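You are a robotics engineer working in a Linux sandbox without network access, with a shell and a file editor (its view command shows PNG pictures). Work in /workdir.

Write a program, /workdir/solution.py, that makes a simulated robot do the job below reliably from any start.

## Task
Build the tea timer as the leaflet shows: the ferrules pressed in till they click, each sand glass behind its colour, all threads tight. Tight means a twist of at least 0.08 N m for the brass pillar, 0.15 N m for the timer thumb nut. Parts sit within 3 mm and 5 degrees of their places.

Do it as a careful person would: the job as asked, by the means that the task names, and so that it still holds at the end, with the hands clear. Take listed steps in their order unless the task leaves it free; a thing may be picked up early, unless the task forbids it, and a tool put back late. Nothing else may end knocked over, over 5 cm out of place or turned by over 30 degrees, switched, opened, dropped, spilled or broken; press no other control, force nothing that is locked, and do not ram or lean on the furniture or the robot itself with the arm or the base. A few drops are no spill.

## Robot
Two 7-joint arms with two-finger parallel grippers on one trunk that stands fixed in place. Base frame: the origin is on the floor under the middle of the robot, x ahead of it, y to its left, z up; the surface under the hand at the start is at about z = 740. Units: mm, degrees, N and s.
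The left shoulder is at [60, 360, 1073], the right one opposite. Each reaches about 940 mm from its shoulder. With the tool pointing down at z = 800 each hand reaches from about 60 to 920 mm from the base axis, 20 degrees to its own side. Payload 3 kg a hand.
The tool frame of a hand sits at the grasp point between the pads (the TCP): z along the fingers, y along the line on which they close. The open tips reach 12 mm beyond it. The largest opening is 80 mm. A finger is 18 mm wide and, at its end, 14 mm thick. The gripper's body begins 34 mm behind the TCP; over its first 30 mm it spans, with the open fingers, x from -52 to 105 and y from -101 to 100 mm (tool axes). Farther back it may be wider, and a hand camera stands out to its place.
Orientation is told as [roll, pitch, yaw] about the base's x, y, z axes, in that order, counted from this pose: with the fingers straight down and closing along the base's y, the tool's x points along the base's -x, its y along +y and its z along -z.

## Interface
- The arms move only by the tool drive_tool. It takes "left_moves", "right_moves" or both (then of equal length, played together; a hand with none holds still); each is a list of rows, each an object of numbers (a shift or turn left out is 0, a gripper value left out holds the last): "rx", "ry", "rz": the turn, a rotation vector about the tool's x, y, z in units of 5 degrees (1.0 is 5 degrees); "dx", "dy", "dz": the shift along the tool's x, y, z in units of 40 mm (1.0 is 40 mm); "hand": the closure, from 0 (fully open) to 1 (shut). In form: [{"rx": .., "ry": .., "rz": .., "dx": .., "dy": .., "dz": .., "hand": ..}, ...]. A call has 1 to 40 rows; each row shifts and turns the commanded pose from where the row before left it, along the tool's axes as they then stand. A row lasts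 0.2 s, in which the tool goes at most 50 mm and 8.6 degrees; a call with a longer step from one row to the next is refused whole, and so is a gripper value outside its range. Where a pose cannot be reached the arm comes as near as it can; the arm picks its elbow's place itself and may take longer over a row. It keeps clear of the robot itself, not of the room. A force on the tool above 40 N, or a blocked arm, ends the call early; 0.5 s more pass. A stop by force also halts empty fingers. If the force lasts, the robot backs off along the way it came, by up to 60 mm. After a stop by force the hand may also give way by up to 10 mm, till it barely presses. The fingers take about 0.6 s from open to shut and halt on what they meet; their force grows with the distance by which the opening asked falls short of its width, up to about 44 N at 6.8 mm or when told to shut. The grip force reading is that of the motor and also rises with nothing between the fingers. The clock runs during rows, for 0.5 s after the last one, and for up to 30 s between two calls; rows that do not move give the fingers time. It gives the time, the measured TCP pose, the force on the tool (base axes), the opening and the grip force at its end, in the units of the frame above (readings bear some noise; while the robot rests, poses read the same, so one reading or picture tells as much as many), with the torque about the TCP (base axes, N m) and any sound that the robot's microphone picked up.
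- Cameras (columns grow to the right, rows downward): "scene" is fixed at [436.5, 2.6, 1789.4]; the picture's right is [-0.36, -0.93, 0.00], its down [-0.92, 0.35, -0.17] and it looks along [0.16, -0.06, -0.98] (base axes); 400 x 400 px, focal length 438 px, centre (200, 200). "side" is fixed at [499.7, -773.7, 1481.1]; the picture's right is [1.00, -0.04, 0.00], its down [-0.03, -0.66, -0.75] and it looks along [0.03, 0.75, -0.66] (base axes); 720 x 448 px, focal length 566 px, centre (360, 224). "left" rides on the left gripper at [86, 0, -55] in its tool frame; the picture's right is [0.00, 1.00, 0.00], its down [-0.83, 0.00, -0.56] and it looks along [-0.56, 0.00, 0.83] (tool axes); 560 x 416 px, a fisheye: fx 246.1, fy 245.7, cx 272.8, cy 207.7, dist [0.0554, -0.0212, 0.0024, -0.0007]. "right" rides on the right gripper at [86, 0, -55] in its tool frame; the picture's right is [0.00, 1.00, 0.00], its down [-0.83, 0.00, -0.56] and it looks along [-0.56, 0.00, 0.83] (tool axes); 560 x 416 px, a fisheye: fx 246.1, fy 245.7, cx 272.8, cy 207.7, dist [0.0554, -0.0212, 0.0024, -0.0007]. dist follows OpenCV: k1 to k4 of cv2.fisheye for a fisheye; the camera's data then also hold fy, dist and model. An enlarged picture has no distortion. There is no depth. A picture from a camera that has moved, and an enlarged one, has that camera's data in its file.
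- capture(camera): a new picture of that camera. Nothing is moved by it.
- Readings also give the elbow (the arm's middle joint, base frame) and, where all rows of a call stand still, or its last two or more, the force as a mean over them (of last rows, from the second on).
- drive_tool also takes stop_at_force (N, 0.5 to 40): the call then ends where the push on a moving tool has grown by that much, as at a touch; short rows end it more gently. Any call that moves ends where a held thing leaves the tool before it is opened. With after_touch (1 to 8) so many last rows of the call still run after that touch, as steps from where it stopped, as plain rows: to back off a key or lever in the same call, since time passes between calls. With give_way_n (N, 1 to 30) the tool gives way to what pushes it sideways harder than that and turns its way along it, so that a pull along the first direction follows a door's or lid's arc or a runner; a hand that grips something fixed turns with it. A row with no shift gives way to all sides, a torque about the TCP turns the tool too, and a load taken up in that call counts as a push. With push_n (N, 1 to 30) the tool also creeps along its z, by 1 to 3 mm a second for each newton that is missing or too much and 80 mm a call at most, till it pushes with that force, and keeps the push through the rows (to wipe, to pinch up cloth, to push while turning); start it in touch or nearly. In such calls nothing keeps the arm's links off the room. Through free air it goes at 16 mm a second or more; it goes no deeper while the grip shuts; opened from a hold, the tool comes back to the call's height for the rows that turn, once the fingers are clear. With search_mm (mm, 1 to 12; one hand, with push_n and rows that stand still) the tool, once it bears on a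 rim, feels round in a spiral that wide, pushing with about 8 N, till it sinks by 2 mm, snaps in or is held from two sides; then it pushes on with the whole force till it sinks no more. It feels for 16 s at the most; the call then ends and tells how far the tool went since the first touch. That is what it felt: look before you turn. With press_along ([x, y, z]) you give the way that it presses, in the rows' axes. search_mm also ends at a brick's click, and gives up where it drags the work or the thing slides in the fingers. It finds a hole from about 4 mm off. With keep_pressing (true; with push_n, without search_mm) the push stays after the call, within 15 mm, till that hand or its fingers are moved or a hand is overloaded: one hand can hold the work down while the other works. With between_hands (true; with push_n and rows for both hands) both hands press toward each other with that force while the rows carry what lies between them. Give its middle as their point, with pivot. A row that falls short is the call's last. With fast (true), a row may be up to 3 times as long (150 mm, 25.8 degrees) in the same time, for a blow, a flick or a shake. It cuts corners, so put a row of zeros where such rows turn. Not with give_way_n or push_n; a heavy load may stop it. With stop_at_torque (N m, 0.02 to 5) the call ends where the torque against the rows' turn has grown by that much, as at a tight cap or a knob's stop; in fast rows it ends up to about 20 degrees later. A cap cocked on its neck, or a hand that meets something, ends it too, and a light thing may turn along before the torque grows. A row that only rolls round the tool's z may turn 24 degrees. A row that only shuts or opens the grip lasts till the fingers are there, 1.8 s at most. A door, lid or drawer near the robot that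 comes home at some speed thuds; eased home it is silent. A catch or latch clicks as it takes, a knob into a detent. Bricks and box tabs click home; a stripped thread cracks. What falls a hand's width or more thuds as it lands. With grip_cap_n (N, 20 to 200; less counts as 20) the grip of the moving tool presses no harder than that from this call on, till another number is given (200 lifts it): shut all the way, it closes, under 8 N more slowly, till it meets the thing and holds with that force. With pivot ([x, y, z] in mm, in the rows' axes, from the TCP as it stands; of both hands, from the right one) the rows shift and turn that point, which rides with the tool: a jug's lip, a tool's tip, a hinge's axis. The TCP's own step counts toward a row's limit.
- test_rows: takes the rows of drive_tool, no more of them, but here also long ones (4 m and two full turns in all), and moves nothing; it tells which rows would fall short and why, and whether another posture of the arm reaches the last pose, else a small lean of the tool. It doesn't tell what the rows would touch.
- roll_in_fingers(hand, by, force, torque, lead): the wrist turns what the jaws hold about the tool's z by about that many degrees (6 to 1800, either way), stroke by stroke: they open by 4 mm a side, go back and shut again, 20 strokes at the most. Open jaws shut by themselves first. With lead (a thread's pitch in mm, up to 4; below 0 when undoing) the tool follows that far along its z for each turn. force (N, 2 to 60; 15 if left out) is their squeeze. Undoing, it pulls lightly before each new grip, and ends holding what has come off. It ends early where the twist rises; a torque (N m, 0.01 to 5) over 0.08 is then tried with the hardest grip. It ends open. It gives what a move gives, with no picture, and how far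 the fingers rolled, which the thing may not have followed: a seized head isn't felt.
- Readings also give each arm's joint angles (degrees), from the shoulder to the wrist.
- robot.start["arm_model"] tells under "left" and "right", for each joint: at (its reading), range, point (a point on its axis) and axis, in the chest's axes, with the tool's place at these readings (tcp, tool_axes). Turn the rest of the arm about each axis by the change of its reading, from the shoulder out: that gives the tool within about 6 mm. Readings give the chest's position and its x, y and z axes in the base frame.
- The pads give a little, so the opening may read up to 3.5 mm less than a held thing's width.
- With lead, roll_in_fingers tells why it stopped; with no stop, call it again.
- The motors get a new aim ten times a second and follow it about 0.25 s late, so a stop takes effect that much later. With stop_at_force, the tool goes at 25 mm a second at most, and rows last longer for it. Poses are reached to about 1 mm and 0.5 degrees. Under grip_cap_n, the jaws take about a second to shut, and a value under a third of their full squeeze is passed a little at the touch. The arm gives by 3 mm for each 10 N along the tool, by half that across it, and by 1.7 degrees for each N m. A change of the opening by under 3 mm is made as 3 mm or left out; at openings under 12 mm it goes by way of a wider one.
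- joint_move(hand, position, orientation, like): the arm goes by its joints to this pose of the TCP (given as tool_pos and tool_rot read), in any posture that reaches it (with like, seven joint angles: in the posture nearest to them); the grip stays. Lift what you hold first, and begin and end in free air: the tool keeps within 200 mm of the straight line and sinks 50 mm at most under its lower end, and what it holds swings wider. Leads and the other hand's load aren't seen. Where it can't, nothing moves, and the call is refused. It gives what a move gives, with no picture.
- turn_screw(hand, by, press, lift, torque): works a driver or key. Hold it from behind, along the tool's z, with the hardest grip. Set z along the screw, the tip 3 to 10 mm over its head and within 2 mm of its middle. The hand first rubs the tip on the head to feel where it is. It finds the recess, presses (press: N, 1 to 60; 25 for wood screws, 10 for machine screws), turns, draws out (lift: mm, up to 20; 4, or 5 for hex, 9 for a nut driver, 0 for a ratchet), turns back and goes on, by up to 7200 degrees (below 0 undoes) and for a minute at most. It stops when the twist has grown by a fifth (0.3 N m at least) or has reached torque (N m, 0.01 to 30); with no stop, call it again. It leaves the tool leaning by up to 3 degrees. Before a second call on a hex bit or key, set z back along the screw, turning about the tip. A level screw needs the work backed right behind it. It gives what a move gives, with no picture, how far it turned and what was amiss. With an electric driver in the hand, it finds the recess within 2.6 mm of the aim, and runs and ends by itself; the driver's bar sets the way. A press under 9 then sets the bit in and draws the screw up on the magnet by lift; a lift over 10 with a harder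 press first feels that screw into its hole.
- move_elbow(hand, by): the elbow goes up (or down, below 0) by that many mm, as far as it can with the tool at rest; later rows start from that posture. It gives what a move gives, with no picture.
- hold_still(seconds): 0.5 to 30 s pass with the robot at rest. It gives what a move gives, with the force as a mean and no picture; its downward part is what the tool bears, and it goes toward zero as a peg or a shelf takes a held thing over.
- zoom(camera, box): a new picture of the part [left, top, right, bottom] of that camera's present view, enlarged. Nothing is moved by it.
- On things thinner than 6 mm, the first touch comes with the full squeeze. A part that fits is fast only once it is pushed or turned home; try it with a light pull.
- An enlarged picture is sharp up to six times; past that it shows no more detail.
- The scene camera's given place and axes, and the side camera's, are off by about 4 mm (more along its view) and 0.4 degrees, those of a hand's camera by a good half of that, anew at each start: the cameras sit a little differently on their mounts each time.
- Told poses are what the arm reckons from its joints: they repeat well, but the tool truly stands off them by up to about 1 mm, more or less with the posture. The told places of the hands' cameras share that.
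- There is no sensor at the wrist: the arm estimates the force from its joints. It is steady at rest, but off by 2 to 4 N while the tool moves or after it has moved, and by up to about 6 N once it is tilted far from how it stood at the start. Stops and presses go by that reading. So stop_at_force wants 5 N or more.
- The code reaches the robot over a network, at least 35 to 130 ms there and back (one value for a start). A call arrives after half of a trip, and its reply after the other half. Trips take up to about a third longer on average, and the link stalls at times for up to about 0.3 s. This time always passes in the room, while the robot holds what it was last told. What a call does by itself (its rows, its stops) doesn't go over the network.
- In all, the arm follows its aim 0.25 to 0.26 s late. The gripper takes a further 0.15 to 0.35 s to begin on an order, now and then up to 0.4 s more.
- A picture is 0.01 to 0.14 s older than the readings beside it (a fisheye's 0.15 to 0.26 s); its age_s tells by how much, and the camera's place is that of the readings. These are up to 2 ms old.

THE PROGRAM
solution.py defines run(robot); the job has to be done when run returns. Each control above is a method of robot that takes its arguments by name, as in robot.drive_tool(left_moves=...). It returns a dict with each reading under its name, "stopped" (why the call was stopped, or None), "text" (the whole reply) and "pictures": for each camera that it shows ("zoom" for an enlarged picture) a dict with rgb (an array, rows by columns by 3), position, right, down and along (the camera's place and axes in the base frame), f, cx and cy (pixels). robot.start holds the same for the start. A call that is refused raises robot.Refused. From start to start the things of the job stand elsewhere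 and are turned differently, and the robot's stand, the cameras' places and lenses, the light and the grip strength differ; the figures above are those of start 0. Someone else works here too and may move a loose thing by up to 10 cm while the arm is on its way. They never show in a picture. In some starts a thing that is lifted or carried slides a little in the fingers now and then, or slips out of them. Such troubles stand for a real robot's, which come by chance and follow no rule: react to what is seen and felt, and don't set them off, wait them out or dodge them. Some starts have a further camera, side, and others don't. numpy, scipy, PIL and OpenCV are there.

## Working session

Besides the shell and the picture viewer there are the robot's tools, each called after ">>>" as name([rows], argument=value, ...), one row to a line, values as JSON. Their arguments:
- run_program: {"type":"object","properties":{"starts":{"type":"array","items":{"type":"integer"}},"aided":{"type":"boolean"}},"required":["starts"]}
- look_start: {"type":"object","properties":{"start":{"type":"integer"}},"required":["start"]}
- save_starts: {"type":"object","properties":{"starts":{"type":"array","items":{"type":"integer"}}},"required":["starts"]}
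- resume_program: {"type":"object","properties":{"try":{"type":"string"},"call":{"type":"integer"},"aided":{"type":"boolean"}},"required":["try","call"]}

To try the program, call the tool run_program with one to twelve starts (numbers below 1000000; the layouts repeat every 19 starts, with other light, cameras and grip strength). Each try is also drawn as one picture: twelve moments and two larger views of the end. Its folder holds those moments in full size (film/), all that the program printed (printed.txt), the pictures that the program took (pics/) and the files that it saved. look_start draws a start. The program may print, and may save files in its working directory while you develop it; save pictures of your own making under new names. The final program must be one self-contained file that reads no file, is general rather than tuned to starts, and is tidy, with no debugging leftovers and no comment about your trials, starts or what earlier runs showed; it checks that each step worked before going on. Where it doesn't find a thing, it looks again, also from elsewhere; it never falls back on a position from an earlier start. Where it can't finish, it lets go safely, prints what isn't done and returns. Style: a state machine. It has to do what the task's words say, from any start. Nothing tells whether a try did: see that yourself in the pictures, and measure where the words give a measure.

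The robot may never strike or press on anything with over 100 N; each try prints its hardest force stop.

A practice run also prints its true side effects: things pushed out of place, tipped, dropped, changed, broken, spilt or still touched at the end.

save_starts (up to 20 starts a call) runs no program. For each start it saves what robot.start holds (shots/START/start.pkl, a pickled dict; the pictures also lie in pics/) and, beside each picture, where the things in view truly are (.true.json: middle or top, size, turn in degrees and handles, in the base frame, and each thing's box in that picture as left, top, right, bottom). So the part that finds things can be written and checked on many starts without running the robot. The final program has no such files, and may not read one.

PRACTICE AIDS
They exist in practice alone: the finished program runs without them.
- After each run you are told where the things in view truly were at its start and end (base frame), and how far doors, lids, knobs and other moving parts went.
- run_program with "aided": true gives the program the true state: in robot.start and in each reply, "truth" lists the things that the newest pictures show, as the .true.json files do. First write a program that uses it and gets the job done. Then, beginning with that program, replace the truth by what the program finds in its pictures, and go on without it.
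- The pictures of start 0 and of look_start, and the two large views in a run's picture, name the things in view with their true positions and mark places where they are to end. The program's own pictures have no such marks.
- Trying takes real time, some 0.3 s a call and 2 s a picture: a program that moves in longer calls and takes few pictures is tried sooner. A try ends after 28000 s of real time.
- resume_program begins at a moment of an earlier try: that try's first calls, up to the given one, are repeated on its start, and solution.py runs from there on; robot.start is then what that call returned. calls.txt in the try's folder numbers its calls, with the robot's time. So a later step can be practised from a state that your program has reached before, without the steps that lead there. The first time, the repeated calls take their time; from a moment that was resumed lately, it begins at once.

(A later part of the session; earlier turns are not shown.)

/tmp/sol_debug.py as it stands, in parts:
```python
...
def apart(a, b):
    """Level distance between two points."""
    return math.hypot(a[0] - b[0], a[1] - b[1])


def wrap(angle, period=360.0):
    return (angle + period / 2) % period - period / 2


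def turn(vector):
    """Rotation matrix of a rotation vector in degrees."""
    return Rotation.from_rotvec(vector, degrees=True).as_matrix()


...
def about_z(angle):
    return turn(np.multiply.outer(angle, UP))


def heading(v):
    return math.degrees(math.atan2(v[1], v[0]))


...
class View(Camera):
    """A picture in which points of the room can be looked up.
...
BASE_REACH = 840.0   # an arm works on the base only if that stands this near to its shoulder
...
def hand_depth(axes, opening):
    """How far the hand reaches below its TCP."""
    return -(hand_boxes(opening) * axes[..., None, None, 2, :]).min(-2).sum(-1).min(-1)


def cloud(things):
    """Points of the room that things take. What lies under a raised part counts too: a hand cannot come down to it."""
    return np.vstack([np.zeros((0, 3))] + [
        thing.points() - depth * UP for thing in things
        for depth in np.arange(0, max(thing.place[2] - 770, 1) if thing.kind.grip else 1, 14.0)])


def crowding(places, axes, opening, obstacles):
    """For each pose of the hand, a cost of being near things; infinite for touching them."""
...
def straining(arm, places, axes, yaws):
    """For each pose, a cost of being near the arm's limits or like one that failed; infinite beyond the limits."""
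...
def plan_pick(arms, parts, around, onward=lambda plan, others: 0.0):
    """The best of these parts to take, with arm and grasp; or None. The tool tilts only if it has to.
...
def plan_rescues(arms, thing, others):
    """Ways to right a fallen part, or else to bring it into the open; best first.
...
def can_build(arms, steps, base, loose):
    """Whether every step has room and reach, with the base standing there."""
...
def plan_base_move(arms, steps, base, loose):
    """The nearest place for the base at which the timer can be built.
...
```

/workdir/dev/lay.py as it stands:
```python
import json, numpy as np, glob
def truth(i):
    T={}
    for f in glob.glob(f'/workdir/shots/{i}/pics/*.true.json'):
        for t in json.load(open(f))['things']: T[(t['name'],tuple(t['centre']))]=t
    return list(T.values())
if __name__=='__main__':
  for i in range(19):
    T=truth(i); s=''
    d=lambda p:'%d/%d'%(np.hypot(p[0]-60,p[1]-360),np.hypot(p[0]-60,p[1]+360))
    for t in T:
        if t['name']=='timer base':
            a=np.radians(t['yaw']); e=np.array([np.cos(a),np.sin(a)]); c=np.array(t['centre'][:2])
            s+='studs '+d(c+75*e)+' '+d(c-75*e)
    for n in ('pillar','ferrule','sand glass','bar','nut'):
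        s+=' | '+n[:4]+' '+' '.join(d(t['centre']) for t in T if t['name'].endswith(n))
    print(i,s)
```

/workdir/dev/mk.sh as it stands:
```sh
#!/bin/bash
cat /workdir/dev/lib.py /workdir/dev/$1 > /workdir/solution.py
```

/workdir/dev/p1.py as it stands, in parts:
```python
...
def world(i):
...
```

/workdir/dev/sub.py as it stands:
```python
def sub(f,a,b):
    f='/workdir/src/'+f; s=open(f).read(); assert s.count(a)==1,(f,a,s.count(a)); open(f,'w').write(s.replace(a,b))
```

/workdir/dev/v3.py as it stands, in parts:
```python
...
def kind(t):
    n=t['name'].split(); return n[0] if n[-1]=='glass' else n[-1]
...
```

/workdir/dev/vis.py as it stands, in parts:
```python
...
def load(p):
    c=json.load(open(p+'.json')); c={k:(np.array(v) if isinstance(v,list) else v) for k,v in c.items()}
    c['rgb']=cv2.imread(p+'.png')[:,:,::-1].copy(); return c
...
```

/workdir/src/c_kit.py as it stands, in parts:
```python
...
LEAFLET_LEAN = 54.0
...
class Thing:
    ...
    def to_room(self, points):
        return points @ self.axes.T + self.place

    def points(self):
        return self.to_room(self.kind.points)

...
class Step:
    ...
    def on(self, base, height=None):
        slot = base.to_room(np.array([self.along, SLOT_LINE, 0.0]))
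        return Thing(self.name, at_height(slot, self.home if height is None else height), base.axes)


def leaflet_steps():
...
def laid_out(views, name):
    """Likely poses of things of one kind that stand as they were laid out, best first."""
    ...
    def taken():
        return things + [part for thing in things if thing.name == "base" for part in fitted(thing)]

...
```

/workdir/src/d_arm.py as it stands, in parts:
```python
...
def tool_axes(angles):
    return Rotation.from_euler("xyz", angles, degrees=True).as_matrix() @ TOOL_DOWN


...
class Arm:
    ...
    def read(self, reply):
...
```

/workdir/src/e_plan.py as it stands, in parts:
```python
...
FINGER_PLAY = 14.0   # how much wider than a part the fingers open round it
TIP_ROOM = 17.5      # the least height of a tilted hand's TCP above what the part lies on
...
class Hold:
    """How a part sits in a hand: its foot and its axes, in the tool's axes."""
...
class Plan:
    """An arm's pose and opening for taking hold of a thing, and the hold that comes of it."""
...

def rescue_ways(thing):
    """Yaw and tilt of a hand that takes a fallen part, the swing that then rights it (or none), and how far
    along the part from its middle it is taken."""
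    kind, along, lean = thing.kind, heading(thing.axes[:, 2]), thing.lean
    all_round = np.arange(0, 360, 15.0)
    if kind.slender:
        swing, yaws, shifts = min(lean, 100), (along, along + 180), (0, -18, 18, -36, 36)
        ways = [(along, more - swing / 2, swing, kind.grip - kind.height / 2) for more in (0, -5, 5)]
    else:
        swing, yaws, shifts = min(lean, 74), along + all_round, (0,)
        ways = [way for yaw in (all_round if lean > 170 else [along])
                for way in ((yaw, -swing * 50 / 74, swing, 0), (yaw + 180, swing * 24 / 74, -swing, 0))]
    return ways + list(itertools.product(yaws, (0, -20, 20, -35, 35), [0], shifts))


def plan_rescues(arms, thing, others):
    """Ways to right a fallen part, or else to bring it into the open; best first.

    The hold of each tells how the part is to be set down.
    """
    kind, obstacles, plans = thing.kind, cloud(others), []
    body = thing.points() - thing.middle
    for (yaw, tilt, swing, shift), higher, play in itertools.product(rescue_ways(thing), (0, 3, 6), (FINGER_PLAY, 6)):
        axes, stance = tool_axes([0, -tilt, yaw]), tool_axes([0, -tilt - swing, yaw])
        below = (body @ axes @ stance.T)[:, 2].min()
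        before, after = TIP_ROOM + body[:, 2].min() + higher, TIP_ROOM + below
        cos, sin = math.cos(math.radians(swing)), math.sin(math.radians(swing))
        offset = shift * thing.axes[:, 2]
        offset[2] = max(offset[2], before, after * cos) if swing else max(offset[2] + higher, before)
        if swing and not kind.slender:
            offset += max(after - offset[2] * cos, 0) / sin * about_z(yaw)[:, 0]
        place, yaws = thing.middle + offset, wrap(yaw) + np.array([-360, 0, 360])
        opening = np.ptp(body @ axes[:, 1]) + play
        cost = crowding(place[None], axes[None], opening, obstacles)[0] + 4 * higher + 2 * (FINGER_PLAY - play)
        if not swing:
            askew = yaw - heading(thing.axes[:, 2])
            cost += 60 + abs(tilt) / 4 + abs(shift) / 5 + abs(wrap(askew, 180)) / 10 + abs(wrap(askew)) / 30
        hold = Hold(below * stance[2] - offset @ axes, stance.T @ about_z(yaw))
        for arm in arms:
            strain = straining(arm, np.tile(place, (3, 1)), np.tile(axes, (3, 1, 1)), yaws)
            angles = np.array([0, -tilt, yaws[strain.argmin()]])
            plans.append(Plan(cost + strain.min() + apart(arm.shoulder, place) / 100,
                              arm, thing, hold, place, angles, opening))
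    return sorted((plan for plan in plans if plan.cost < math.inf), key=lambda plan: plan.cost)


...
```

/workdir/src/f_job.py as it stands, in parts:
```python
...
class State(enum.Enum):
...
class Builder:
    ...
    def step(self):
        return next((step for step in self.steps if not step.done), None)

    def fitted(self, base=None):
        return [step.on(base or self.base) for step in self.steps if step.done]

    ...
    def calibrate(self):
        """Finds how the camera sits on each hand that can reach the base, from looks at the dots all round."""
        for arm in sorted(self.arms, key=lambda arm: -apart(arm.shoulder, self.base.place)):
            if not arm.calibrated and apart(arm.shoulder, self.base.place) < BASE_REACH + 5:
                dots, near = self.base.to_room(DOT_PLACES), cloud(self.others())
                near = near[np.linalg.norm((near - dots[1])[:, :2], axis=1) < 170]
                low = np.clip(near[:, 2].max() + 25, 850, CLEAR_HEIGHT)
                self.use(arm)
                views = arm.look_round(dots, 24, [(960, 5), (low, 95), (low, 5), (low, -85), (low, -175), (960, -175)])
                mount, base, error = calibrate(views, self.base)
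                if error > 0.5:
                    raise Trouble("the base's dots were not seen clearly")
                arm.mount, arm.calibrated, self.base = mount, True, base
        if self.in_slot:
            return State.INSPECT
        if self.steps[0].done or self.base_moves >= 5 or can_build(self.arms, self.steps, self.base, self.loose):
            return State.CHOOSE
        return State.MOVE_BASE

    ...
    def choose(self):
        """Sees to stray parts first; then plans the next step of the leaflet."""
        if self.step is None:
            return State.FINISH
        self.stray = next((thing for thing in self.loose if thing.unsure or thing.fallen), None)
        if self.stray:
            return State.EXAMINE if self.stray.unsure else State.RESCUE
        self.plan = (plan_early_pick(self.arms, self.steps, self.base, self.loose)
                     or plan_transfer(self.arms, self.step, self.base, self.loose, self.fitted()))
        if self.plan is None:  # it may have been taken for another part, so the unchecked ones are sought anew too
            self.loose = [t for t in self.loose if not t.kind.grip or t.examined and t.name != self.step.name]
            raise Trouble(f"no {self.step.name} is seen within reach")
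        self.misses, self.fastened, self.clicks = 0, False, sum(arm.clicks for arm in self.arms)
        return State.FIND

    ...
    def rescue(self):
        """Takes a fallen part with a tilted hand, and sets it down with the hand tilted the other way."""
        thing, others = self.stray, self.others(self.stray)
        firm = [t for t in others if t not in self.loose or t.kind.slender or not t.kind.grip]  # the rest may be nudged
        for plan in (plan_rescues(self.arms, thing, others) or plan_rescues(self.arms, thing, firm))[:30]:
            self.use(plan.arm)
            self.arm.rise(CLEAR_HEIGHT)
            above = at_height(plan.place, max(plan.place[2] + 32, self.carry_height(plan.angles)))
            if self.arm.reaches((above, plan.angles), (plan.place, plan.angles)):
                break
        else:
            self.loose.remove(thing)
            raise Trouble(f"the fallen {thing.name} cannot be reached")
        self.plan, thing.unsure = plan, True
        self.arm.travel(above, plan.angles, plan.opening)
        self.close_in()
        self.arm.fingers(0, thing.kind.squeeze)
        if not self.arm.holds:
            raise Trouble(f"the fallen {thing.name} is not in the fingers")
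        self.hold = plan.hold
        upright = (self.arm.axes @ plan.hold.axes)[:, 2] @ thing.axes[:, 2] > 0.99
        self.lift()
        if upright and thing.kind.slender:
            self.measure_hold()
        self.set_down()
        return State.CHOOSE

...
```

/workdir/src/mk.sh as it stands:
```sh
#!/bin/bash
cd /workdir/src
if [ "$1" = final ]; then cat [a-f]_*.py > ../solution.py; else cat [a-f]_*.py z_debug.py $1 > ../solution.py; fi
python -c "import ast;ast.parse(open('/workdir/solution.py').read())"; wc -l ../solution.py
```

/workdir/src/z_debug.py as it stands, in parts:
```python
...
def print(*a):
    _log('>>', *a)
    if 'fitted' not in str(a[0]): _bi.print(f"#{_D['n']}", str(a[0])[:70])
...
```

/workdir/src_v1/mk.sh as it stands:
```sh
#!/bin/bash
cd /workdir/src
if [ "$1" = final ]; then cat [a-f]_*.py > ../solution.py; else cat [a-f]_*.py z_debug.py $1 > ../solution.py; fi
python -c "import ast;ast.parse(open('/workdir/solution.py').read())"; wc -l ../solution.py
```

```bash
cd /workdir; cat dev/p1.py | head -50; cat > dev/q1.py <<'E'
exec(open('/workdir/dev/p1.py').read().split("if __name__")[0])
def pv(n,d='/workdir/runs/044_start160/pics/'):
    f=glob.glob(d+'%03d_*.png'%n)[0]; j=json.load(open(f[:-4]+'.json')); j['rgb']=cv2.imread(f)[...,::-1].copy(); return View(j)
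views=[pv(n) for n in (838,841,844,847,851,854,857)]
for name in ('leaflet','holder','board'):
    r=laid_out(views,name)[0]; print(name,r[0],heading(r[1][:,0]),r[2])
E
python dev/q1.py
```

```text
import time,pickle,sys
exec(open('/workdir/dev/sol.py').read())
from lay import truth
class FakeRobot: pass
def tname(t):
    n=t['name'].split(); return n[0]+' glass' if n[-1]=='glass' else n[-1]
def world(i):
    st=pickle.load(open(f'/workdir/shots/{i}/start.pkl','rb')); r=FakeRobot(); r.start=st
    arms=[Arm(r,s) for s in('right','left')]; T=[]
    for t in truth(i)+truth(i+19):
        n=tname(t)
        if n in KINDS and n!='leaflet' and not any(x.name==n and apart(x.place,t['centre'])<5 for x in T): T.append(Thing(n,at_height(t['centre'],KINDS[n].rest),about_z(t['yaw'])))
    p,a,_=laid_out([View(st['pictures']['scene'])],'leaflet')[0]; T.append(Thing('leaflet',p,a))
    base=[t for t in T if t.name=='base'][0]; T.remove(base)
    return arms,base,T
tl=lambda p:-tool_angles(p.hold.axes.T,0)[1]
if __name__=='__main__':
  for i in range(19):
    arms,base,loose=world(i); fitted=[]; t0=time.time()
    s='d%s leaf%s'%([round(apart(a.shoulder,base.place)) for a in arms],loose[-1].place[:2].round())
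    if not can_build(arms,leaflet_steps(),base,loose):
        m=plan_base_move(arms,leaflet_steps(),base,loose)
        s+=' MOVE '+(str((m[0].side,round(m[1]),(m[2].place-base.place)[:2],wrap(m[2].yaw-base.yaw),m[3])) if m else 'none')+' %.1fs\n  '%(time.time()-t0)
        if m: base=m[2]
    steps=leaflet_steps()
    for step in steps:
        e=plan_early_pick(arms,steps,base,loose)
        if e:
            s+=f' EARLY({e.thing.name},{e.cost:.0f})'; loose.remove(e.thing); loose.append(next(plan_rests(arms,e.arm,e.hold,e.thing.name,loose+[base]+fitted)).thing)
        step.done=True
        p=plan_transfer(arms,step,base,loose,fitted)
        if p is None: s+=f' {step.name[:3]}:--'; loose.remove([t for t in loose if t.name==step.name][0])
        else: s+=f' {step.name[:1]}:{p.arm.side[0]}{p.cost:.0f}'+(f't{tl(p):.0f}' if abs(tl(p))>1 else '')+(f's{p.hold.foot[0]:.0f}' if step.name=='bar' and abs(p.hold.foot[0])>10 else ''); loose.remove(p.thing)
        fitted.append(step.on(base))
    print(i,s,'%.1fs'%(time.time()-t0))
leaflet [990.2  120.01 873.  ] 4.0 0.349504921594019
holder [737.07 285.91 740.  ] 114.30541122296106 0.43791514453901664
board [ 768.98 -221.74  740.  ] 107.412703567511 0.5951322243430482
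```

```bash
cd /workdir; cat > dev/q2.py <<'E'
exec(open('/workdir/dev/p1.py').read().split("if __name__")[0])
arms,_,_=world(0)
base=Thing('base',np.array([654,107,740.]),about_z(2))
steps=leaflet_steps(); fitted=[s.on(base) for s in steps[:-1]]
rest=[Thing('leaflet',np.array([990,120,873.]),about_z(4)@turn([0,-LEAFLET_LEAN,0])),Thing('holder',np.array([737,286,740.]),about_z(114)),Thing('board',np.array([769,-222,740.]),about_z(107))]
others=[base]+fitted+rest
for y in range(160,-21,-15):
    s=''
    for x in range(760,880,12):
        up=Thing('nut',np.array([x,y,740.]),np.eye(3)); dn=Thing('nut',np.array([x,y,757.]),turn([0,180,0]))
        p=plan_pick(arms,[up],others); r=plan_rescues(arms,dn,others)
        s+=' %3s/%-3s'%('%.0f'%p.cost if p else '--','%.0f'%r[0].cost if r else '--')
    print('%4d'%y,s)
up=Thing('nut',np.array([807,76,740.]),np.eye(3)); p=plan_pick(arms,[up],others); print(p.cost,p.angles,p.arm.side,p.opening)
E
time python dev/q2.py
```

```text
 160   --/21   19/21    9/15    6/16    5/22    9/--    7/--    7/81   10/42   21/89 
 145   --/--   --/--   36/26    8/18    7/30   --/--   10/--    8/84   10/43   20/21 
 130   --/--   --/--   51/62   17/21   23/--   --/--    8/--    9/85   11/85   19/108
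 115   --/--   --/--   --/--   25/95   --/--   --/--    9/--   --/85   11/45   --/30 
 100   --/--   --/--   --/--   17/87   --/--   --/--    9/--   --/86   11/87   --/-- 
  85   --/--   --/--   --/--   --/--   --/--   --/--   --/--   --/87   12/--   --/-- 
  70   --/--   --/--   12/106  --/--   --/--   12/--   --/--   13/24   18/110  --/-- 
  55   33/15   10/16   --/--   --/--   --/--   --/--   18/89   12/--   17/--   --/-- 
  40    8/11    7/12   13/11   --/12   11/14   16/81   12/15   14/94   --/53   --/45 
  25    5/8     8/9    12/10    9/11   15/13   11/81   11/14   13/63   --/48   --/-- 
  10    5/8     7/8     7/9     8/10   10/12   10/13   14/14   13/18   --/44   --/-- 
  -5    4/8     5/8     7/8     8/9     9/11   10/12   13/16   14/20   --/42   --/-- 
 -20    4/8     4/8     5/8     7/8     8/9     9/11   12/12   13/18   --/41   --/-- Traceback (most recent call last):
  File "/workdir/dev/q2.py", line 14, in <module>
    up=Thing('nut',np.array([807,76,740.]),np.eye(3)); p=plan_pick(arms,[up],others); print(p.cost,p.angles,p.arm.side,p.opening)
                                                                                            ^^^^^^
AttributeError: 'NoneType' object has no attribute 'cost'

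real	4m27.595s
user	4m26.746s
sys	0m0.404s
```

```bash
cd /workdir; nproc; cat > dev/q3.py <<'E'
exec(open('/workdir/dev/p1.py').read().split("if __name__")[0])
W=[]
for i in range(19):
    arms,base,loose=world(i)
    if not can_build(arms,leaflet_steps(),base,loose):
        m=plan_base_move(arms,leaflet_steps(),base,loose)
        if m: base=m[2]
    W.append(((base.place,base.axes),[(t.name,t.place,t.axes) for t in loose]))
    print(i,base.place[:2].round(),round(base.yaw),[t.place[:2].round().tolist() for t in loose if t.name=='nut'],loose[-1].place[:2].round())
pickle.dump(W,open('/workdir/dev/worlds.pkl','wb'))
E
time python dev/q3.py
```

```text
2
0 [ 484. -165.] 138 [[679.0, -58.0], [555.0, -41.0]] [950.  60.]
1 [ 505. -101.] 0 [[637.0, -164.0], [513.0, -310.0]] [970. -80.]
2 [732. -83.] 149 [[493.0, -62.0], [605.0, -384.0]] [990. -60.]
3 [575. -41.] -12 [[754.0, -161.0], [641.0, -328.0]] [910.  80.]
4 [ 663. -157.] -73 [[409.0, -11.0], [547.0, -285.0]] [ 900. -100.]
5 [717. -77.] 154 [[583.0, -67.0], [543.0, -23.0]] [ 950. -180.]
6 [723. -75.] 76 [[636.0, -215.0], [621.0, -405.0]] [1000.  -80.]
7 [630.  76.] -86 [[641.0, 246.0], [489.0, 101.0]] [920.  80.]
8 [654. 107.] 2 [[823.0, 40.0], [723.0, -53.0]] [990. 120.]
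9 [440.  95.] 90 [[734.0, -42.0], [623.0, -49.0]] [ 960. -100.]
10 [687.  25.] -10 [[627.0, -308.0], [598.0, -210.0]] [990. -80.]
11 [454. -89.] 10 [[729.0, -11.0], [559.0, -279.0]] [890. -60.]
12 [620.  44.] 169 [[688.0, -96.0], [532.0, -168.0]] [1030.   40.]
13 [689.  50.] 75 [[503.0, -62.0], [540.0, 43.0]] [940.  60.]
14 [694. -39.] 51 [[722.0, -363.0], [774.0, -193.0]] [950.   0.]
15 [503.  -6.] 3 [[506.0, -168.0], [539.0, -87.0]] [920.  40.]
16 [570. -87.] -168 [[494.0, 24.0], [374.0, -120.0]] [920.  80.]
17 [686. -74.] -172 [[701.0, 80.0], [548.0, -61.0]] [1050.   20.]
18 [ 706. -190.] 24 [[512.0, -100.0], [620.0, -41.0]] [ 980. -120.]
real	0m38.268s
user	0m36.711s
sys	0m0.694s
```

```bash
cd /workdir; cat > dev/q4.py <<'E'
exec(open('/workdir/dev/p1.py').read().split("if __name__")[0])
arms,_,_=world(0)
W=pickle.load(open('/workdir/dev/worlds.pkl','rb'))
def scene(i,n=9):
    (p,a),L=W[i]; base=Thing('base',p,a)
    return base,[base]+[s.on(base) for s in leaflet_steps()[:n]]+[Thing(*t) for t in L if t[0] in('leaflet','board','holder')]
def ok(p,obst,yaws,tilts,asides,rolls=(0,),fore=(0,)):
    for aside in asides:
      for roll in rolls:
        for tilt in tilts:
          for f in fore:
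            axes=tool_axes(np.c_[np.full(len(yaws),roll),np.full(len(yaws),-tilt),yaws])
            opening=22+6+2*abs(aside)
            places=p+aside*axes[:,:,1]*[1,1,0]+f*about_z(yaws)[:,:,0]; places[:,2]=max(757.5,741+hand_depth(axes[0],opening))
            st=np.min([straining(arm,places,axes,yaws+k) for arm in arms for k in(-360,0,360)],0)
            able=np.isfinite(st)
            if able.any() and np.isfinite(crowding(places[able],axes[able],opening,obst)).any(): return True
    return False
if __name__=='__main__':
  rng=np.random.default_rng(0); tot=np.zeros(6)
  for i in range(19):
    base,others=scene(i); obst=cloud(others); c=np.zeros(6); bad=[]
    while c[0]<60:
        l=rng.uniform([-190,-130,0],[190,130,0]); p=base.to_room(l)
        if np.linalg.norm((obst[obst[:,2]<775]-p)[:,:2],axis=1).min()<12: continue
        c[0]+=1; y15=np.arange(-180,180,15.); y7=np.arange(-180,180,7.5); T=(0,10,-10,20,-20,35,-35,48,-48)
        if ok(p,obst,y15,(0,20,-20,35,-35),(0,)): continue
        c[1]+=1
        if ok(p,obst,y7,T,(0,)): continue
        c[2]+=1
        if ok(p,obst,y7,T,(13,-13,26,-26)): continue
        c[3]+=1
        if ok(p,obst,y7,T,(0,),(10,-10,20,-20)): continue
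        c[4]+=1; bad.append((l[:2].round().astype(int).tolist()))
    print(i,base.place[:2].round(),round(base.yaw),c[1:5],bad,flush=True); tot+=c
  print(tot)
E
time timeout 560 python dev/q4.py
```

```text
0 [ 484. -165.] 138 [2. 0. 0. 0.] []
1 [ 505. -101.] 0 [2. 1. 0. 0.] []
2 [732. -83.] 149 [17. 11.  8.  6.] [[-120, -53], [-74, -70], [-121, -21], [-145, -19], [-120, -67], [-186, -54]]
3 [575. -41.] -12 [2. 0. 0. 0.] []
4 [ 663. -157.] -73 [9. 7. 5. 3.] [[22, 71], [71, 71], [56, 65]]
5 [717. -77.] 154 [16. 12. 11.  9.] [[-161, -123], [-189, 4], [-170, -72], [-133, -98], [-99, -129], [-184, -94], [-188, -24], [-136, -80], [-170, -124]]
6 [723. -75.] 76 [14.  5.  2.  0.] []
7 [630.  76.] -86 [2. 1. 0. 0.] []
8 [654. 107.] 2 [9. 4. 0. 0.] []
9 [440.  95.] 90 [2. 0. 0. 0.] []
10 [687.  25.] -10 [11.  6.  3.  2.] [[154, 31], [169, 3]]
11 [454. -89.] 10 [3. 0. 0. 0.] []
12 [620.  44.] 169 [4. 1. 0. 0.] []
13 [689.  50.] 75 [7. 2. 1. 1.] [[17, -51]]
14 [694. -39.] 51 [13.  7.  4.  2.] [[176, -118], [188, -93]]
15 [503.  -6.] 3 [3. 1. 0. 0.] []
16 [570. -87.] -168 [4. 1. 0. 0.] []
17 [686. -74.] -172 [11.  6.  5.  5.] [[-117, 21], [-181, -14], [-169, -28], [-159, 24], [-172, 18]]
18 [ 706. -190.] 24 [13. 10.  7.  6.] [[130, -22], [133, 30], [117, 19], [133, 35], [150, -45], [152, 15]]
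[1140.  144.   75.   46.   34.    0.]
real	1m49.679s
user	1m48.255s
sys	0m1.127s
```

```bash
cd /workdir; cat > dev/q5.py <<'E'
exec(open('/workdir/dev/q1.py').read().split("views=")[0])
for n,(u,w) in ((756,(152,168)),(789,(137,152)),(824,(141,157))):
    v=pv(n); px=np.array([u,w])/300*v.size; d=np.r_[(px-v.centre)/v.f,1]@v.axes
    print(n,v.eye,v.eye+d*(749-v.eye[2])/d[2], v.axes[2])
E
python dev/q5.py; sed -n '/^def plan_rescues/,/^def plan_rests/p' src/e_plan.py | head -5
```

```text
756 [721.1  38.1 850.9] [824.81  37.25 749.  ] [ 0.83  0.   -0.55]
789 [880.8  41.2 913.7] [820.32  45.17 749.  ] [-0.21 -0.   -0.98]
824 [713.4 -44.2 968.8] [811.93  76.36 749.  ] [ 0.16  0.54 -0.83]
def plan_rescues(arms, thing, others):
    """Ways to right a fallen part, or else to bring it into the open; best first.

    The hold of each tells how the part is to be set down.
    """
```

```bash
cd /workdir; grep -l "_setup" dev/*.py src/* 2>/dev/null; cat dev/sub.py; python - <<'E'
exec(open('/workdir/dev/sub.py').read())
sub('e_plan.py','''def rescue_ways(thing):
    """Yaw and tilt of a hand that takes a fallen part, the swing that then rights it (or none), and how far
    along the part from its middle it is taken."""
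''','''def rescue_ways(thing, thorough):
    """Ways to take a stray part: the hand's yaw and tilt, the swing that then rights the part (or none), how far
    from its middle it is taken, and how far aside the hand stands (up to 1), so that one finger sweeps it in."""
''')
sub('e_plan.py','''kind.grip - kind.height / 2) for more in (0, -5, 5)]''','''kind.grip - kind.height / 2, 0) for more in (0, -5, 5)]''')
sub('e_plan.py','''                for way in ((yaw, -swing * 50 / 74, swing, 0), (yaw + 180, swing * 24 / 74, -swing, 0))]
    return ways + list(itertools.product(yaws, (0, -20, 20, -35, 35), [0], shifts))


def plan_rescues(arms, thing, others):''','''                for way in ((yaw, -swing * 50 / 74, swing, 0, 0), (yaw + 180, swing * 24 / 74, -swing, 0, 0))]
    if not thorough:
        return ways + list(itertools.product(yaws, (0, -20, 20, -35, 35), [0], shifts, [0]))
    yaws = np.add.outer(yaws, (0, -15, 15) if kind.slender else (0, 7.5)).ravel()
    return itertools.product(yaws, (0, -10, 10, -20, 20, -35, 35, -48, 48), [0], shifts, (0, -0.5, 0.5, -1, 1))


def plan_rescues(arms, thing, others, thorough):''')
sub('e_plan.py','''    for (yaw, tilt, swing, shift), higher, play in itertools.product(rescue_ways(thing), (0, 3, 6), (FINGER_PLAY, 6)):
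''','''    fits = [(0, 8), (5, 8)] if thorough else itertools.product((0, 3, 6), (FINGER_PLAY, 6))
    for (yaw, tilt, swing, shift, aside), (higher, play) in itertools.product(rescue_ways(thing, thorough), fits):
''')
sub('e_plan.py','''        place, yaws = thing.middle + offset, wrap(yaw) + np.array([-360, 0, 360])
        opening = np.ptp(body @ axes[:, 1]) + play
        cost = crowding(place[None], axes[None], opening, obstacles)[0] + 4 * higher + 2 * (FINGER_PLAY - play)
''','''        width = np.ptp(body @ axes[:, 1]) + play
        beside = aside * (80 - width) / 2
        place, opening = thing.middle + offset + beside * axes[:, 1], width + 2 * abs(beside)
        cost = max(crowding(place[None], axes[None], gap, obstacles)[0] for gap in {width, opening})
        cost += 4 * higher + 2 * (FINGER_PLAY - play) + abs(beside) / 4
''')
sub('e_plan.py','''        for arm in arms:
            strain = straining(arm, np.tile(place, (3, 1))''','''        yaws = wrap(yaw) + np.array([-360, 0, 360])
        for arm in arms if cost < math.inf else ():
            strain = straining(arm, np.tile(place, (3, 1))''')
sub('f_job.py','''        for plan in (plan_rescues(self.arms, thing, others) or plan_rescues(self.arms, thing, firm))[:30]:
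''','''        for plan in (plan for thorough in (False, True) for around in (others, firm)
                     for plan in plan_rescues(self.arms, thing, around, thorough)[:20]):
''')
sub('f_job.py','''        if self.plan is None:  # it may have been''','''        self.stray = next((t for t in self.loose if t.name == self.step.name and t.examined and t.kind.bore), None)
        if self.plan is None and self.stray:
            return State.RESCUE
        if self.plan is None:  # it may have been''')
E
cat > dev/q6.py <<'E'
exec(open('/workdir/dev/q2.py').read().split("for y in")[0])
for x,y in ((807,76),(784,100),(772,115),(790,85)):
  for th in (Thing('nut',np.array([x,y,757.]),turn([0,180,0])),Thing('nut',np.array([x,y,740.]),np.eye(3))):
    t0=time.time(); r=plan_rescues(arms,th,others,False); t1=time.time(); q=plan_rescues(arms,th,others,True)
    print(x,y,len(r),len(q),'%.1f %.1f'%(t1-t0,time.time()-t1),[(round(p.cost),p.arm.side[0],p.angles.round().tolist(),round(p.opening),(p.place-th.middle).round().tolist()) for p in q[:2]])
E
python dev/q6.py
```

```text
dev/drop.py
dev/drop2.py
dev/drop3.py
dev/flip.py
src/z_debug.py
def sub(f,a,b):
    f='/workdir/src/'+f; s=open(f).read(); assert s.count(a)==1,(f,a,s.count(a)); open(f,'w').write(s.replace(a,b))
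807 76 0 20 1.8 13.3 [(114, 'l', [0.0, -10.0, 0.0], 30, [0.0, 0.0, 14.0]), (115, 'l', [0.0, -10.0, 0.0], 55, [0.0, -12.0, 14.0])]
807 76 0 20 1.3 12.7 [(114, 'l', [0.0, -10.0, 0.0], 30, [0.0, 0.0, 14.0]), (115, 'l', [0.0, -10.0, 0.0], 55, [0.0, -12.0, 14.0])]
784 100 0 7 1.9 13.6 [(119, 'l', [0.0, 0.0, -22.0], 80, [10.0, 23.0, 9.0]), (123, 'l', [0.0, 0.0, 0.0], 80, [0.0, -25.0, 14.0])]
784 100 0 7 1.3 13.8 [(119, 'l', [0.0, 0.0, -22.0], 80, [10.0, 23.0, 9.0]), (123, 'l', [0.0, 0.0, 0.0], 80, [0.0, -25.0, 14.0])]
772 115 0 0 1.9 14.1 []
772 115 0 0 1.3 13.8 []
790 85 5 6 1.8 13.3 [(97, 'l', [0.0, 0.0, 8.0], 30, [0.0, 0.0, 9.0]), (107, 'l', [0.0, 0.0, -172.0], 30, [0.0, 0.0, 9.0])]
790 85 5 6 1.3 13.8 [(97, 'l', [0.0, 0.0, 8.0], 30, [0.0, 0.0, 9.0]), (107, 'l', [0.0, 0.0, -172.0], 30, [0.0, 0.0, 9.0])]
```

```bash
cd /workdir; python - <<'E'
exec(open('/workdir/dev/sub.py').read())
s=open('/workdir/src/e_plan.py').read()
a=s.index('def plan_rescues'); b=s.index('def plan_rests')
s=s[:a]+'''def plan_rescues(arms, thing, others, thorough):
    """Ways to right a stray part, or else to bring it into the open; best first.

    The hold of each tells how the part is to be set down.
    """
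    kind, obstacles, plans = thing.kind, cloud(others), []
    body = thing.points() - thing.middle
    for (yaw, tilt, swing, shift, aside), higher, play in itertools.product(
            rescue_ways(thing, thorough), (0, 3, 6), [7] if thorough else [FINGER_PLAY, 6]):
        axes, stance = tool_axes([0, -tilt, yaw]), tool_axes([0, -tilt - swing, yaw])
        below = (body @ axes @ stance.T)[:, 2].min()
        before, after = TIP_ROOM + body[:, 2].min() + higher, TIP_ROOM + below
        cos, sin = math.cos(math.radians(swing)), math.sin(math.radians(swing))
        offset = shift * thing.axes[:, 2]
        offset[2] = max(offset[2], before, after * cos) if swing else max(offset[2] + higher, before)
        if swing and not kind.slender:
            offset += max(after - offset[2] * cos, 0) / sin * about_z(yaw)[:, 0]
        width = np.ptp(body @ axes[:, 1]) + play
        beside = aside * (80 - width) / 2
        place, opening = thing.middle + offset + beside * axes[:, 1], width + 2 * abs(beside)
        cost = max(crowding(place[None], axes[None], gap, obstacles)[0] for gap in {width, opening})
        if cost == math.inf:
            continue
        cost += 4 * higher + 2 * (FINGER_PLAY - play) + abs(beside) / 4
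        if not swing:
            askew = yaw - heading(thing.axes[:, 2])
            cost += 60 + abs(tilt) / 4 + abs(shift) / 5 + abs(wrap(askew, 180)) / 10 + abs(wrap(askew)) / 30
        hold = Hold(below * stance[2] - offset @ axes, stance.T @ about_z(yaw))
        yaws = wrap(yaw) + np.array([-360, 0, 360])
        for arm in arms:
            strain = straining(arm, np.tile(place, (3, 1)), np.tile(axes, (3, 1, 1)), yaws)
            angles = np.array([0, -tilt, yaws[strain.argmin()]])
            plans.append(Plan(cost + strain.min() + apart(arm.shoulder, place) / 100,
                              arm, thing, hold, place, angles, opening))
    return sorted((plan for plan in plans if plan.cost < math.inf), key=lambda plan: plan.cost)


'''+s[b:]
open('/workdir/src/e_plan.py','w').write(s)
sub('f_job.py','''        self.stray = next((t for t in self.loose if t.name == self.step.name and t.examined and t.kind.bore), None)
        if self.plan is None and self.stray:
            return State.RESCUE
        if self.plan is None:  # it may have been taken for another part, so the unchecked ones are sought anew too
''','''        if self.plan is None:
            self.stray = next((t for t in self.loose if t.name == self.step.name and t.examined and t.kind.bore), None)
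            if self.stray:  # it stands in too tight a spot for a plain grasp
                return State.RESCUE
            # It may have been taken for another part, so the unchecked ones are sought anew too.
''')
sub('f_job.py','''        """Takes a fallen part with a tilted hand, and sets it down with the hand tilted the other way."""''','''        """Takes a stray part into the open; one that has fallen is set down with the hand tilted so as to right it."""''')
sub('f_job.py','''f"the fallen {thing.name} cannot be reached"''','''f"the stray {thing.name} cannot be reached"''')
sub('f_job.py','''f"the fallen {thing.name} is not in the fingers"''','''f"the stray {thing.name} is not in the fingers"''')
E
python dev/q6.py; cat dev/flip.py | head -30; cat dev/log.sh; cat dev/L.sh
```

```text
807 76 0 32 1.8 15.9 [(110, 'l', [0.0, -10.0, 0.0], 29, [0.0, 0.0, 12.0]), (111, 'l', [0.0, -10.0, 0.0], 54, [0.0, -13.0, 12.0])]
807 76 0 32 1.2 17.3 [(110, 'l', [0.0, -10.0, 0.0], 29, [0.0, 0.0, 12.0]), (111, 'l', [0.0, -10.0, 0.0], 54, [0.0, -13.0, 12.0])]
784 100 0 8 1.5 19.4 [(120, 'l', [0.0, 0.0, -22.0], 80, [10.0, 24.0, 9.0]), (128, 'l', [0.0, 0.0, 0.0], 80, [0.0, -26.0, 15.0])]
784 100 0 8 1.1 20.6 [(120, 'l', [0.0, 0.0, -22.0], 80, [10.0, 24.0, 9.0]), (128, 'l', [0.0, 0.0, 0.0], 80, [0.0, -26.0, 15.0])]
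772 115 0 0 1.9 20.7 []
772 115 0 0 1.3 20.7 []
790 85 5 9 1.9 20.4 [(99, 'l', [0.0, 0.0, 8.0], 29, [0.0, 0.0, 9.0]), (109, 'l', [0.0, 0.0, -172.0], 29, [0.0, 0.0, 9.0])]
790 85 5 9 1.2 17.7 [(99, 'l', [0.0, 0.0, 8.0], 29, [0.0, 0.0, 9.0]), (109, 'l', [0.0, 0.0, -172.0], 29, [0.0, 0.0, 9.0])]

def _setup(b):
    b.steps = [next(s for s in leaflet_steps() if s.name == 'bar')]
    b.base_moves = 9
    st = dict(n=0)
    find = b.find
    def find2():
        r = find()
        if r is State.GRASP:
            print('find flipped', b.flipped) if 0 else print(f'find flipped={b.flipped}')
            st['n'] += 1
            if st['n'] == 1: b.flipped = True
        return r
    def align():
        b.set_down(); print('TEST OK'); b.steps.pop(0)
        return State.CHOOSE
    b.find, b.align = find2, align
#!/bin/bash
sed -E 's/ +/ /g; s/_seen//; s/\[ /[/g; s/ TRUE\[([-0-9]+)\.0, ([-0-9]+)\.0, ([-0-9]+)\.0\]/ T(\1,\2,\3)/; s/ z[0-9.]+ yaw[-0-9.]+ tilt/ t/; s/ lean 0 hd [-0-9.]+//; s/([0-9]{3}\.[0-9])[0-9]/\1/g; s/stopped in row [0-9]+ \([a-z]+ hand\): //; s/\(the readings[^[]*//' /workdir/runs/$1/log.txt
#!/bin/bash
/workdir/dev/log.sh $1 | awk -v a=$2 -v b=$3 '{ if (match($0,/#[0-9]+/)) n=substr($0,RSTART+1,RLENGTH-1)+0; if (n>=a && n<=b) print }' | cut -c1-${4:-210}
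```

>>> save_starts(starts=[160])

```text
shots/160: start.pkl, pics/000_scene.true.json, pics/000_right.true.json, pics/000_left.true.json, pics/000_side.true.json
```

```bash
cd /workdir; cat > dev/res1.py <<'E'

_run0 = run
def run(robot):
    class R:
        start = _pk.load(open('/workdir/shots/160/start.pkl', 'rb'))
        def __getattr__(s, k): return getattr(robot, k)
    def _s(b):
        r = robot.hold_still(seconds=0.5)
        for a in b.arms:
            a.read(r); a.aim, a.aim_angles = a.place, a.angles; a.shut = False
        for s in b.steps[:-1]: s.done = True
    globals()['_setup'] = _s
    _run0(R())
E
src/mk.sh /workdir/dev/res1.py
```

```text
1948 ../solution.py
```

>>> resume_program(try="044_start160", call=745)

```text
start 160: the program ran to its end; ended at 2323 s after 553 calls; force stops 2, the hardest at 40 N; side effects: none; picture: runs/046_start160/film.png
truly, at the start (base frame, mm): timer base middle [653.0, 107.0, 756.0], turned 3.0 degrees; green sand glass middle [739.0, 291.0, 791.0], turned -66.0 degrees; yellow sand glass middle [761.0, 240.0, 791.0], turned -66.0 degrees; red sand glass middle [717.0, 341.0, 791.0], turned -66.0 degrees; walnut bar middle [543.0, -144.0, 747.0], turned -72.0 degrees; brass pillar middle [758.0, -179.0, 804.0], turned -75.0 degrees; timer thumb nut middle [823.0, 40.0, 748.0], turned -120.0 degrees; brass pillar middle [779.0, -257.0, 804.0], turned -75.0 degrees; timer thumb nut middle [723.0, -53.0, 748.0], turned 69.0 degrees; brass ferrule middle [482.0, 145.0, 749.0], turned 80.0 degrees; brass ferrule middle [580.0, 256.0, 749.0], turned 2.0 degrees; brass ferrule middle [647.0, 208.0, 749.0], turned -99.0 degrees; glass holder middle [739.0, 291.0, 752.0],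 turned -66.0 degrees; pillar board middle [768.0, -218.0, 750.0], turned -75.0 degrees
truly, at the end (base frame, mm): timer base middle [654.0, 107.0, 756.0], turned 2.0 degrees; green sand glass middle [617.0, 112.0, 804.0], turned -10.0 degrees; yellow sand glass middle [654.0, 113.0, 804.0], turned -15.0 degrees; red sand glass middle [691.0, 114.0, 804.0], turned -35.0 degrees; walnut bar middle [653.0, 113.0, 852.0], turned 1.0 degrees; brass pillar middle [576.0, 111.0, 816.0], turned -78.0 degrees; timer thumb nut middle [807.0, 76.0, 748.0], turned 170.0 degrees; brass pillar middle [732.0, 115.0, 816.0], turned -62.0 degrees; timer thumb nut middle [576.0, 111.0, 867.0], turned 89.0 degrees; brass ferrule middle [654.0, 113.0, 764.0], turned 156.0 degrees; brass ferrule middle [617.0, 112.0, 764.0], turned 59.0 degrees; brass ferrule middle [691.0, 114.0, 764.0], turned 165.0 degrees; caddy middle [500.0, -830.0, 775.0], turned 0.0 degrees
#49 calibrate: the base's dots were not seen clearly
#99 calibrate: the base's dots were not seen clearly
#149 calibrate: the base's dots were not seen clearly
#199 calibrate: the base's dots were not seen clearly
#249 calibrate: the base's dots were not seen clearly
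#299 calibrate: the base's dots were not seen clearly
#349 calibrate: the base's dots were not seen clearly
#399 calibrate: the base's dots were not seen clearly
#449 calibrate: the base's dots were not seen clearly
#499 calibrate: the base's dots were not seen clearly
#549 calibrate: the base's dots were not seen clearly
#549 not done: nut
#552 END t=2323 undone 1 surveys 11 mem 235MB
```

```bash
cd /workdir; dev/L.sh 046_start160 0 100 260; dev/log.sh 043_start147 | grep calibrate; for r in runs/043_start*; do dev/log.sh $(basename $r) | grep "calibrate: \[" | cut -c1-90; done
```

```text
/workdir/runs/046_start160
 #23 1565s survey: base(655,104) nut(805,69) board(770,-223) holde(738,286) leafl(990,120) cpu18
 #49 calibrate: None rms inf [655.1 103.6] 1.2
>> calibrate: the base's dots were not seen clearly
 #73 1646s survey: base(655,104) nut(805,69) board(770,-223) holde(738,286) leafl(990,120) cpu6
 #99 calibrate: None rms inf [655.1 103.6] 1.2
>> calibrate: the base's dots were not seen clearly
 #49 calibrate: [0.52 -0.27 -0.72 -0.05 0.12 0.01] rms 0.13 [694.4 -39.61] 51.0
 #76 calibrate: [-0.01 0.14 -0.24 0.24 0.01 0.01] rms 0.15 [694.4 -39.42] 50.9
 #76 131s calibrate: CHOOSE
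 #479 918s calibrate: CHOOSE
 #525 1001s calibrate: CHOOSE
 #49 calibrate: [-1.27 -0.1 0.95 0.01 -0.22 -0.01] rms 0.23 [455.5 -89.11] 9.7
 #76 calibrate: [-2.32 1.85 0.46 0.1 0.13 -0.03] rms 0.18 [454.8 -88.62] 9.9
 #49 calibrate: [0.52 -0.27 -0.72 -0.05 0.12 0.01] rms 0.13 [694.4 -39.61] 51.0
 #76 calibrate: [-0.01 0.14 -0.24 0.24 0.01 0.01] rms 0.15 [694.4 -39.42] 50.9
 #49 calibrate: [0.41 -0.72 2.66 -0. 0.16 0.01] rms 0.15 [502.5 -5.53] 3.6
 #76 calibrate: [2.35 1.02 -0.82 0.07 -0.07 -0.02] rms 0.15 [503.0 -5.45] 3.1
 #49 calibrate: [-0.19 -0.43 1.86 0.18 -0.03 0.01] rms 0.20 [570.8 -86.69] -168.4
 #76 calibrate: [0.38 -0.43 1.52 -0.02 -0.16 0.01] rms 0.21 [569.4 -86.93] -167.9
 #49 calibrate: [0.77 -1.13 -1.33 -0.13 -0.13 0.03] rms 0.15 [768.1 -49.2 ] -171.9
 #76 calibrate: [1.2 -0.19 0.61 0.2 0. 0.02] rms 0.16 [769.1 -50.1 ] -171.8
 #49 calibrate: [-1.61 -1.94 0.87 0.02 0.04 0.05] rms 0.15 [706.2 -190.8 ] 23.9
 #49 calibrate: [-0.73 0.63 0.93 0.25 0.17 -0. ] rms 0.23 [483.4 -165.8] 138.1
 #76 calibrate: [1.11 -3.2 1.38 0.12 0.18 0.03] rms 0.17 [483.3 -165.7] 138.3
 #49 calibrate: [1.09 1.03 -1.28 -0.05 -0.05 -0.02] rms 0.16 [504.5 -100.8] -0.4
 #76 calibrate: [-0.7 1.13 -2.12 -0.02 -0.11 -0.01] rms 0.12 [504.1 -100.2] -0.2
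```

```bash
cd /workdir; python - <<'E'
exec(open('/workdir/dev/sub.py').read())
sub('f_job.py','''        """Finds how the camera sits on each hand that can reach the base, from looks at the dots all round."""
        for arm in sorted(self.arms, key=lambda arm: -apart(arm.shoulder, self.base.place)):
            if not arm.calibrated and apart(arm.shoulder, self.base.place) < BASE_REACH + 5:
''','''        """Finds how the camera sits on each hand that can reach the base, from its dots, before parts hide them."""
        for arm in sorted(self.arms, key=lambda arm: -apart(arm.shoulder, self.base.place)):
            if not (arm.calibrated or self.fitted()) and apart(arm.shoulder, self.base.place) < BASE_REACH + 5:
''')
E
cat > dev/res0.py <<'E'

_run0 = run
def run(robot):
    class R:
        start = _pk.load(open('/workdir/shots/160/start.pkl', 'rb'))
        def __getattr__(s, k): return getattr(robot, k)
    def _s(b):
        r = robot.hold_still(seconds=0.5)
        for a in b.arms:
            a.read(r); a.aim, a.aim_angles = a.place, a.angles; a.shut = False
        def ch():
            _bi.print([a.mount.round(3).tolist() for a in b.arms]); return State.END
        b.choose = b.move_base = ch
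    globals()['_setup'] = _s
    _run0(R())
E
src/mk.sh /workdir/dev/res0.py
```

```text
1950 ../solution.py
```

>>> resume_program(try="044_start160", call=2)

```text
start 160: the program ran to its end; ended at 135 s after 77 calls; force stops 0; side effects: none; picture: runs/047_start160/film.png
truly, at the start (base frame, mm): timer base middle [653.0, 107.0, 756.0], turned 3.0 degrees; green sand glass middle [739.0, 291.0, 791.0], turned -66.0 degrees; yellow sand glass middle [761.0, 240.0, 791.0], turned -66.0 degrees; red sand glass middle [717.0, 341.0, 791.0], turned -66.0 degrees; walnut bar middle [543.0, -144.0, 747.0], turned -72.0 degrees; brass pillar middle [758.0, -179.0, 804.0], turned -75.0 degrees; timer thumb nut middle [823.0, 40.0, 748.0], turned -120.0 degrees; brass pillar middle [779.0, -257.0, 804.0], turned -75.0 degrees; timer thumb nut middle [723.0, -53.0, 748.0], turned 69.0 degrees; brass ferrule middle [482.0, 145.0, 749.0], turned 80.0 degrees; brass ferrule middle [580.0, 256.0, 749.0], turned 2.0 degrees; brass ferrule middle [647.0, 208.0, 749.0], turned -99.0 degrees; glass holder middle [739.0, 291.0, 752.0], turned -66.0 degrees; pillar board middle [768.0, -218.0, 750.0], turned -75.0 degrees
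truly, at the end (base frame, mm): timer base middle [653.0, 107.0, 756.0], turned 3.0 degrees; green sand glass middle [739.0, 291.0, 791.0], turned -66.0 degrees; yellow sand glass middle [761.0, 240.0, 791.0], turned -66.0 degrees; red sand glass middle [717.0, 341.0, 791.0], turned -66.0 degrees; walnut bar middle [543.0, -144.0, 747.0], turned -72.0 degrees; brass pillar middle [758.0, -179.0, 804.0], turned -75.0 degrees; timer thumb nut middle [823.0, 40.0, 748.0], turned -120.0 degrees; brass pillar middle [779.0, -257.0, 804.0], turned -75.0 degrees; timer thumb nut middle [723.0, -53.0, 748.0], turned 69.0 degrees; brass ferrule middle [482.0, 145.0, 749.0], turned 80.0 degrees; brass ferrule middle [580.0, 256.0, 749.0], turned 2.0 degrees; brass ferrule middle [647.0, 208.0, 749.0], turned -99.0 degrees; glass holder middle [739.0, 291.0, 752.0], turned -66.0 degrees; leaflet middle [989.0, 113.0, 873.0], turned -86.0 degrees; pillar board middle [768.0, -218.0, 750.0], turned -75.0 degrees; caddy middle [500.0, -830.0, 775.0], turned 0.0 degrees
[[3.058, -0.923, -2.928, -0.245, 0.017, 0.013], [-0.022, 2.969, 3.077, -0.238, 0.05, -0.031]]
#76 END t=135 undone 11 surveys 1 mem 227MB
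```

```bash
cd /workdir; sed -i "s|        for s in b.steps\[:-1\]: s.done = True|        for s in b.steps[:-1]: s.done = True\n        for a, m in zip(b.arms, [[3.058, -0.923, -2.928, -0.245, 0.017, 0.013], [-0.022, 2.969, 3.077, -0.238, 0.05, -0.031]]): a.mount, a.calibrated = np.array(m), True|" dev/res1.py; src/mk.sh /workdir/dev/res1.py
```

```text
1949 ../solution.py
```

>>> resume_program(try="044_start160", call=745)

```text
start 160: the program ran to its end; ended at 2084 s after 202 calls; force stops 0; side effects: none; picture: runs/048_start160/film.png
truly, at the start (base frame, mm): timer base middle [653.0, 107.0, 756.0], turned 3.0 degrees; green sand glass middle [739.0, 291.0, 791.0], turned -66.0 degrees; yellow sand glass middle [761.0, 240.0, 791.0], turned -66.0 degrees; red sand glass middle [717.0, 341.0, 791.0], turned -66.0 degrees; walnut bar middle [543.0, -144.0, 747.0], turned -72.0 degrees; brass pillar middle [758.0, -179.0, 804.0], turned -75.0 degrees; timer thumb nut middle [823.0, 40.0, 748.0], turned -120.0 degrees; brass pillar middle [779.0, -257.0, 804.0], turned -75.0 degrees; timer thumb nut middle [723.0, -53.0, 748.0], turned 69.0 degrees; brass ferrule middle [482.0, 145.0, 749.0], turned 80.0 degrees; brass ferrule middle [580.0, 256.0, 749.0], turned 2.0 degrees; brass ferrule middle [647.0, 208.0, 749.0], turned -99.0 degrees; glass holder middle [739.0, 291.0, 752.0], turned -66.0 degrees; pillar board middle [768.0, -218.0, 750.0], turned -75.0 degrees
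truly, at the end (base frame, mm): timer base middle [654.0, 108.0, 756.0], turned 2.0 degrees; green sand glass middle [618.0, 112.0, 804.0], turned -8.0 degrees; yellow sand glass middle [654.0, 113.0, 804.0], turned -15.0 degrees; red sand glass middle [691.0, 115.0, 804.0], turned -34.0 degrees; walnut bar middle [654.0, 114.0, 852.0], turned 2.0 degrees; brass pillar middle [576.0, 111.0, 816.0], turned -77.0 degrees; timer thumb nut middle [732.0, 117.0, 867.0], turned -59.0 degrees; brass pillar middle [732.0, 117.0, 816.0], turned -62.0 degrees; timer thumb nut middle [576.0, 111.0, 867.0], turned 90.0 degrees; brass ferrule middle [654.0, 114.0, 764.0], turned 157.0 degrees; brass ferrule middle [617.0, 112.0, 764.0], turned 59.0 degrees; brass ferrule middle [691.0, 115.0, 764.0], turned 166.0 degrees; caddy middle [500.0, -830.0, 775.0], turned 0.0 degrees
#23 choose: no nut is seen within reach
#198 the tea timer is built
#201 END t=2084 undone 0 surveys 2 mem 231MB
```

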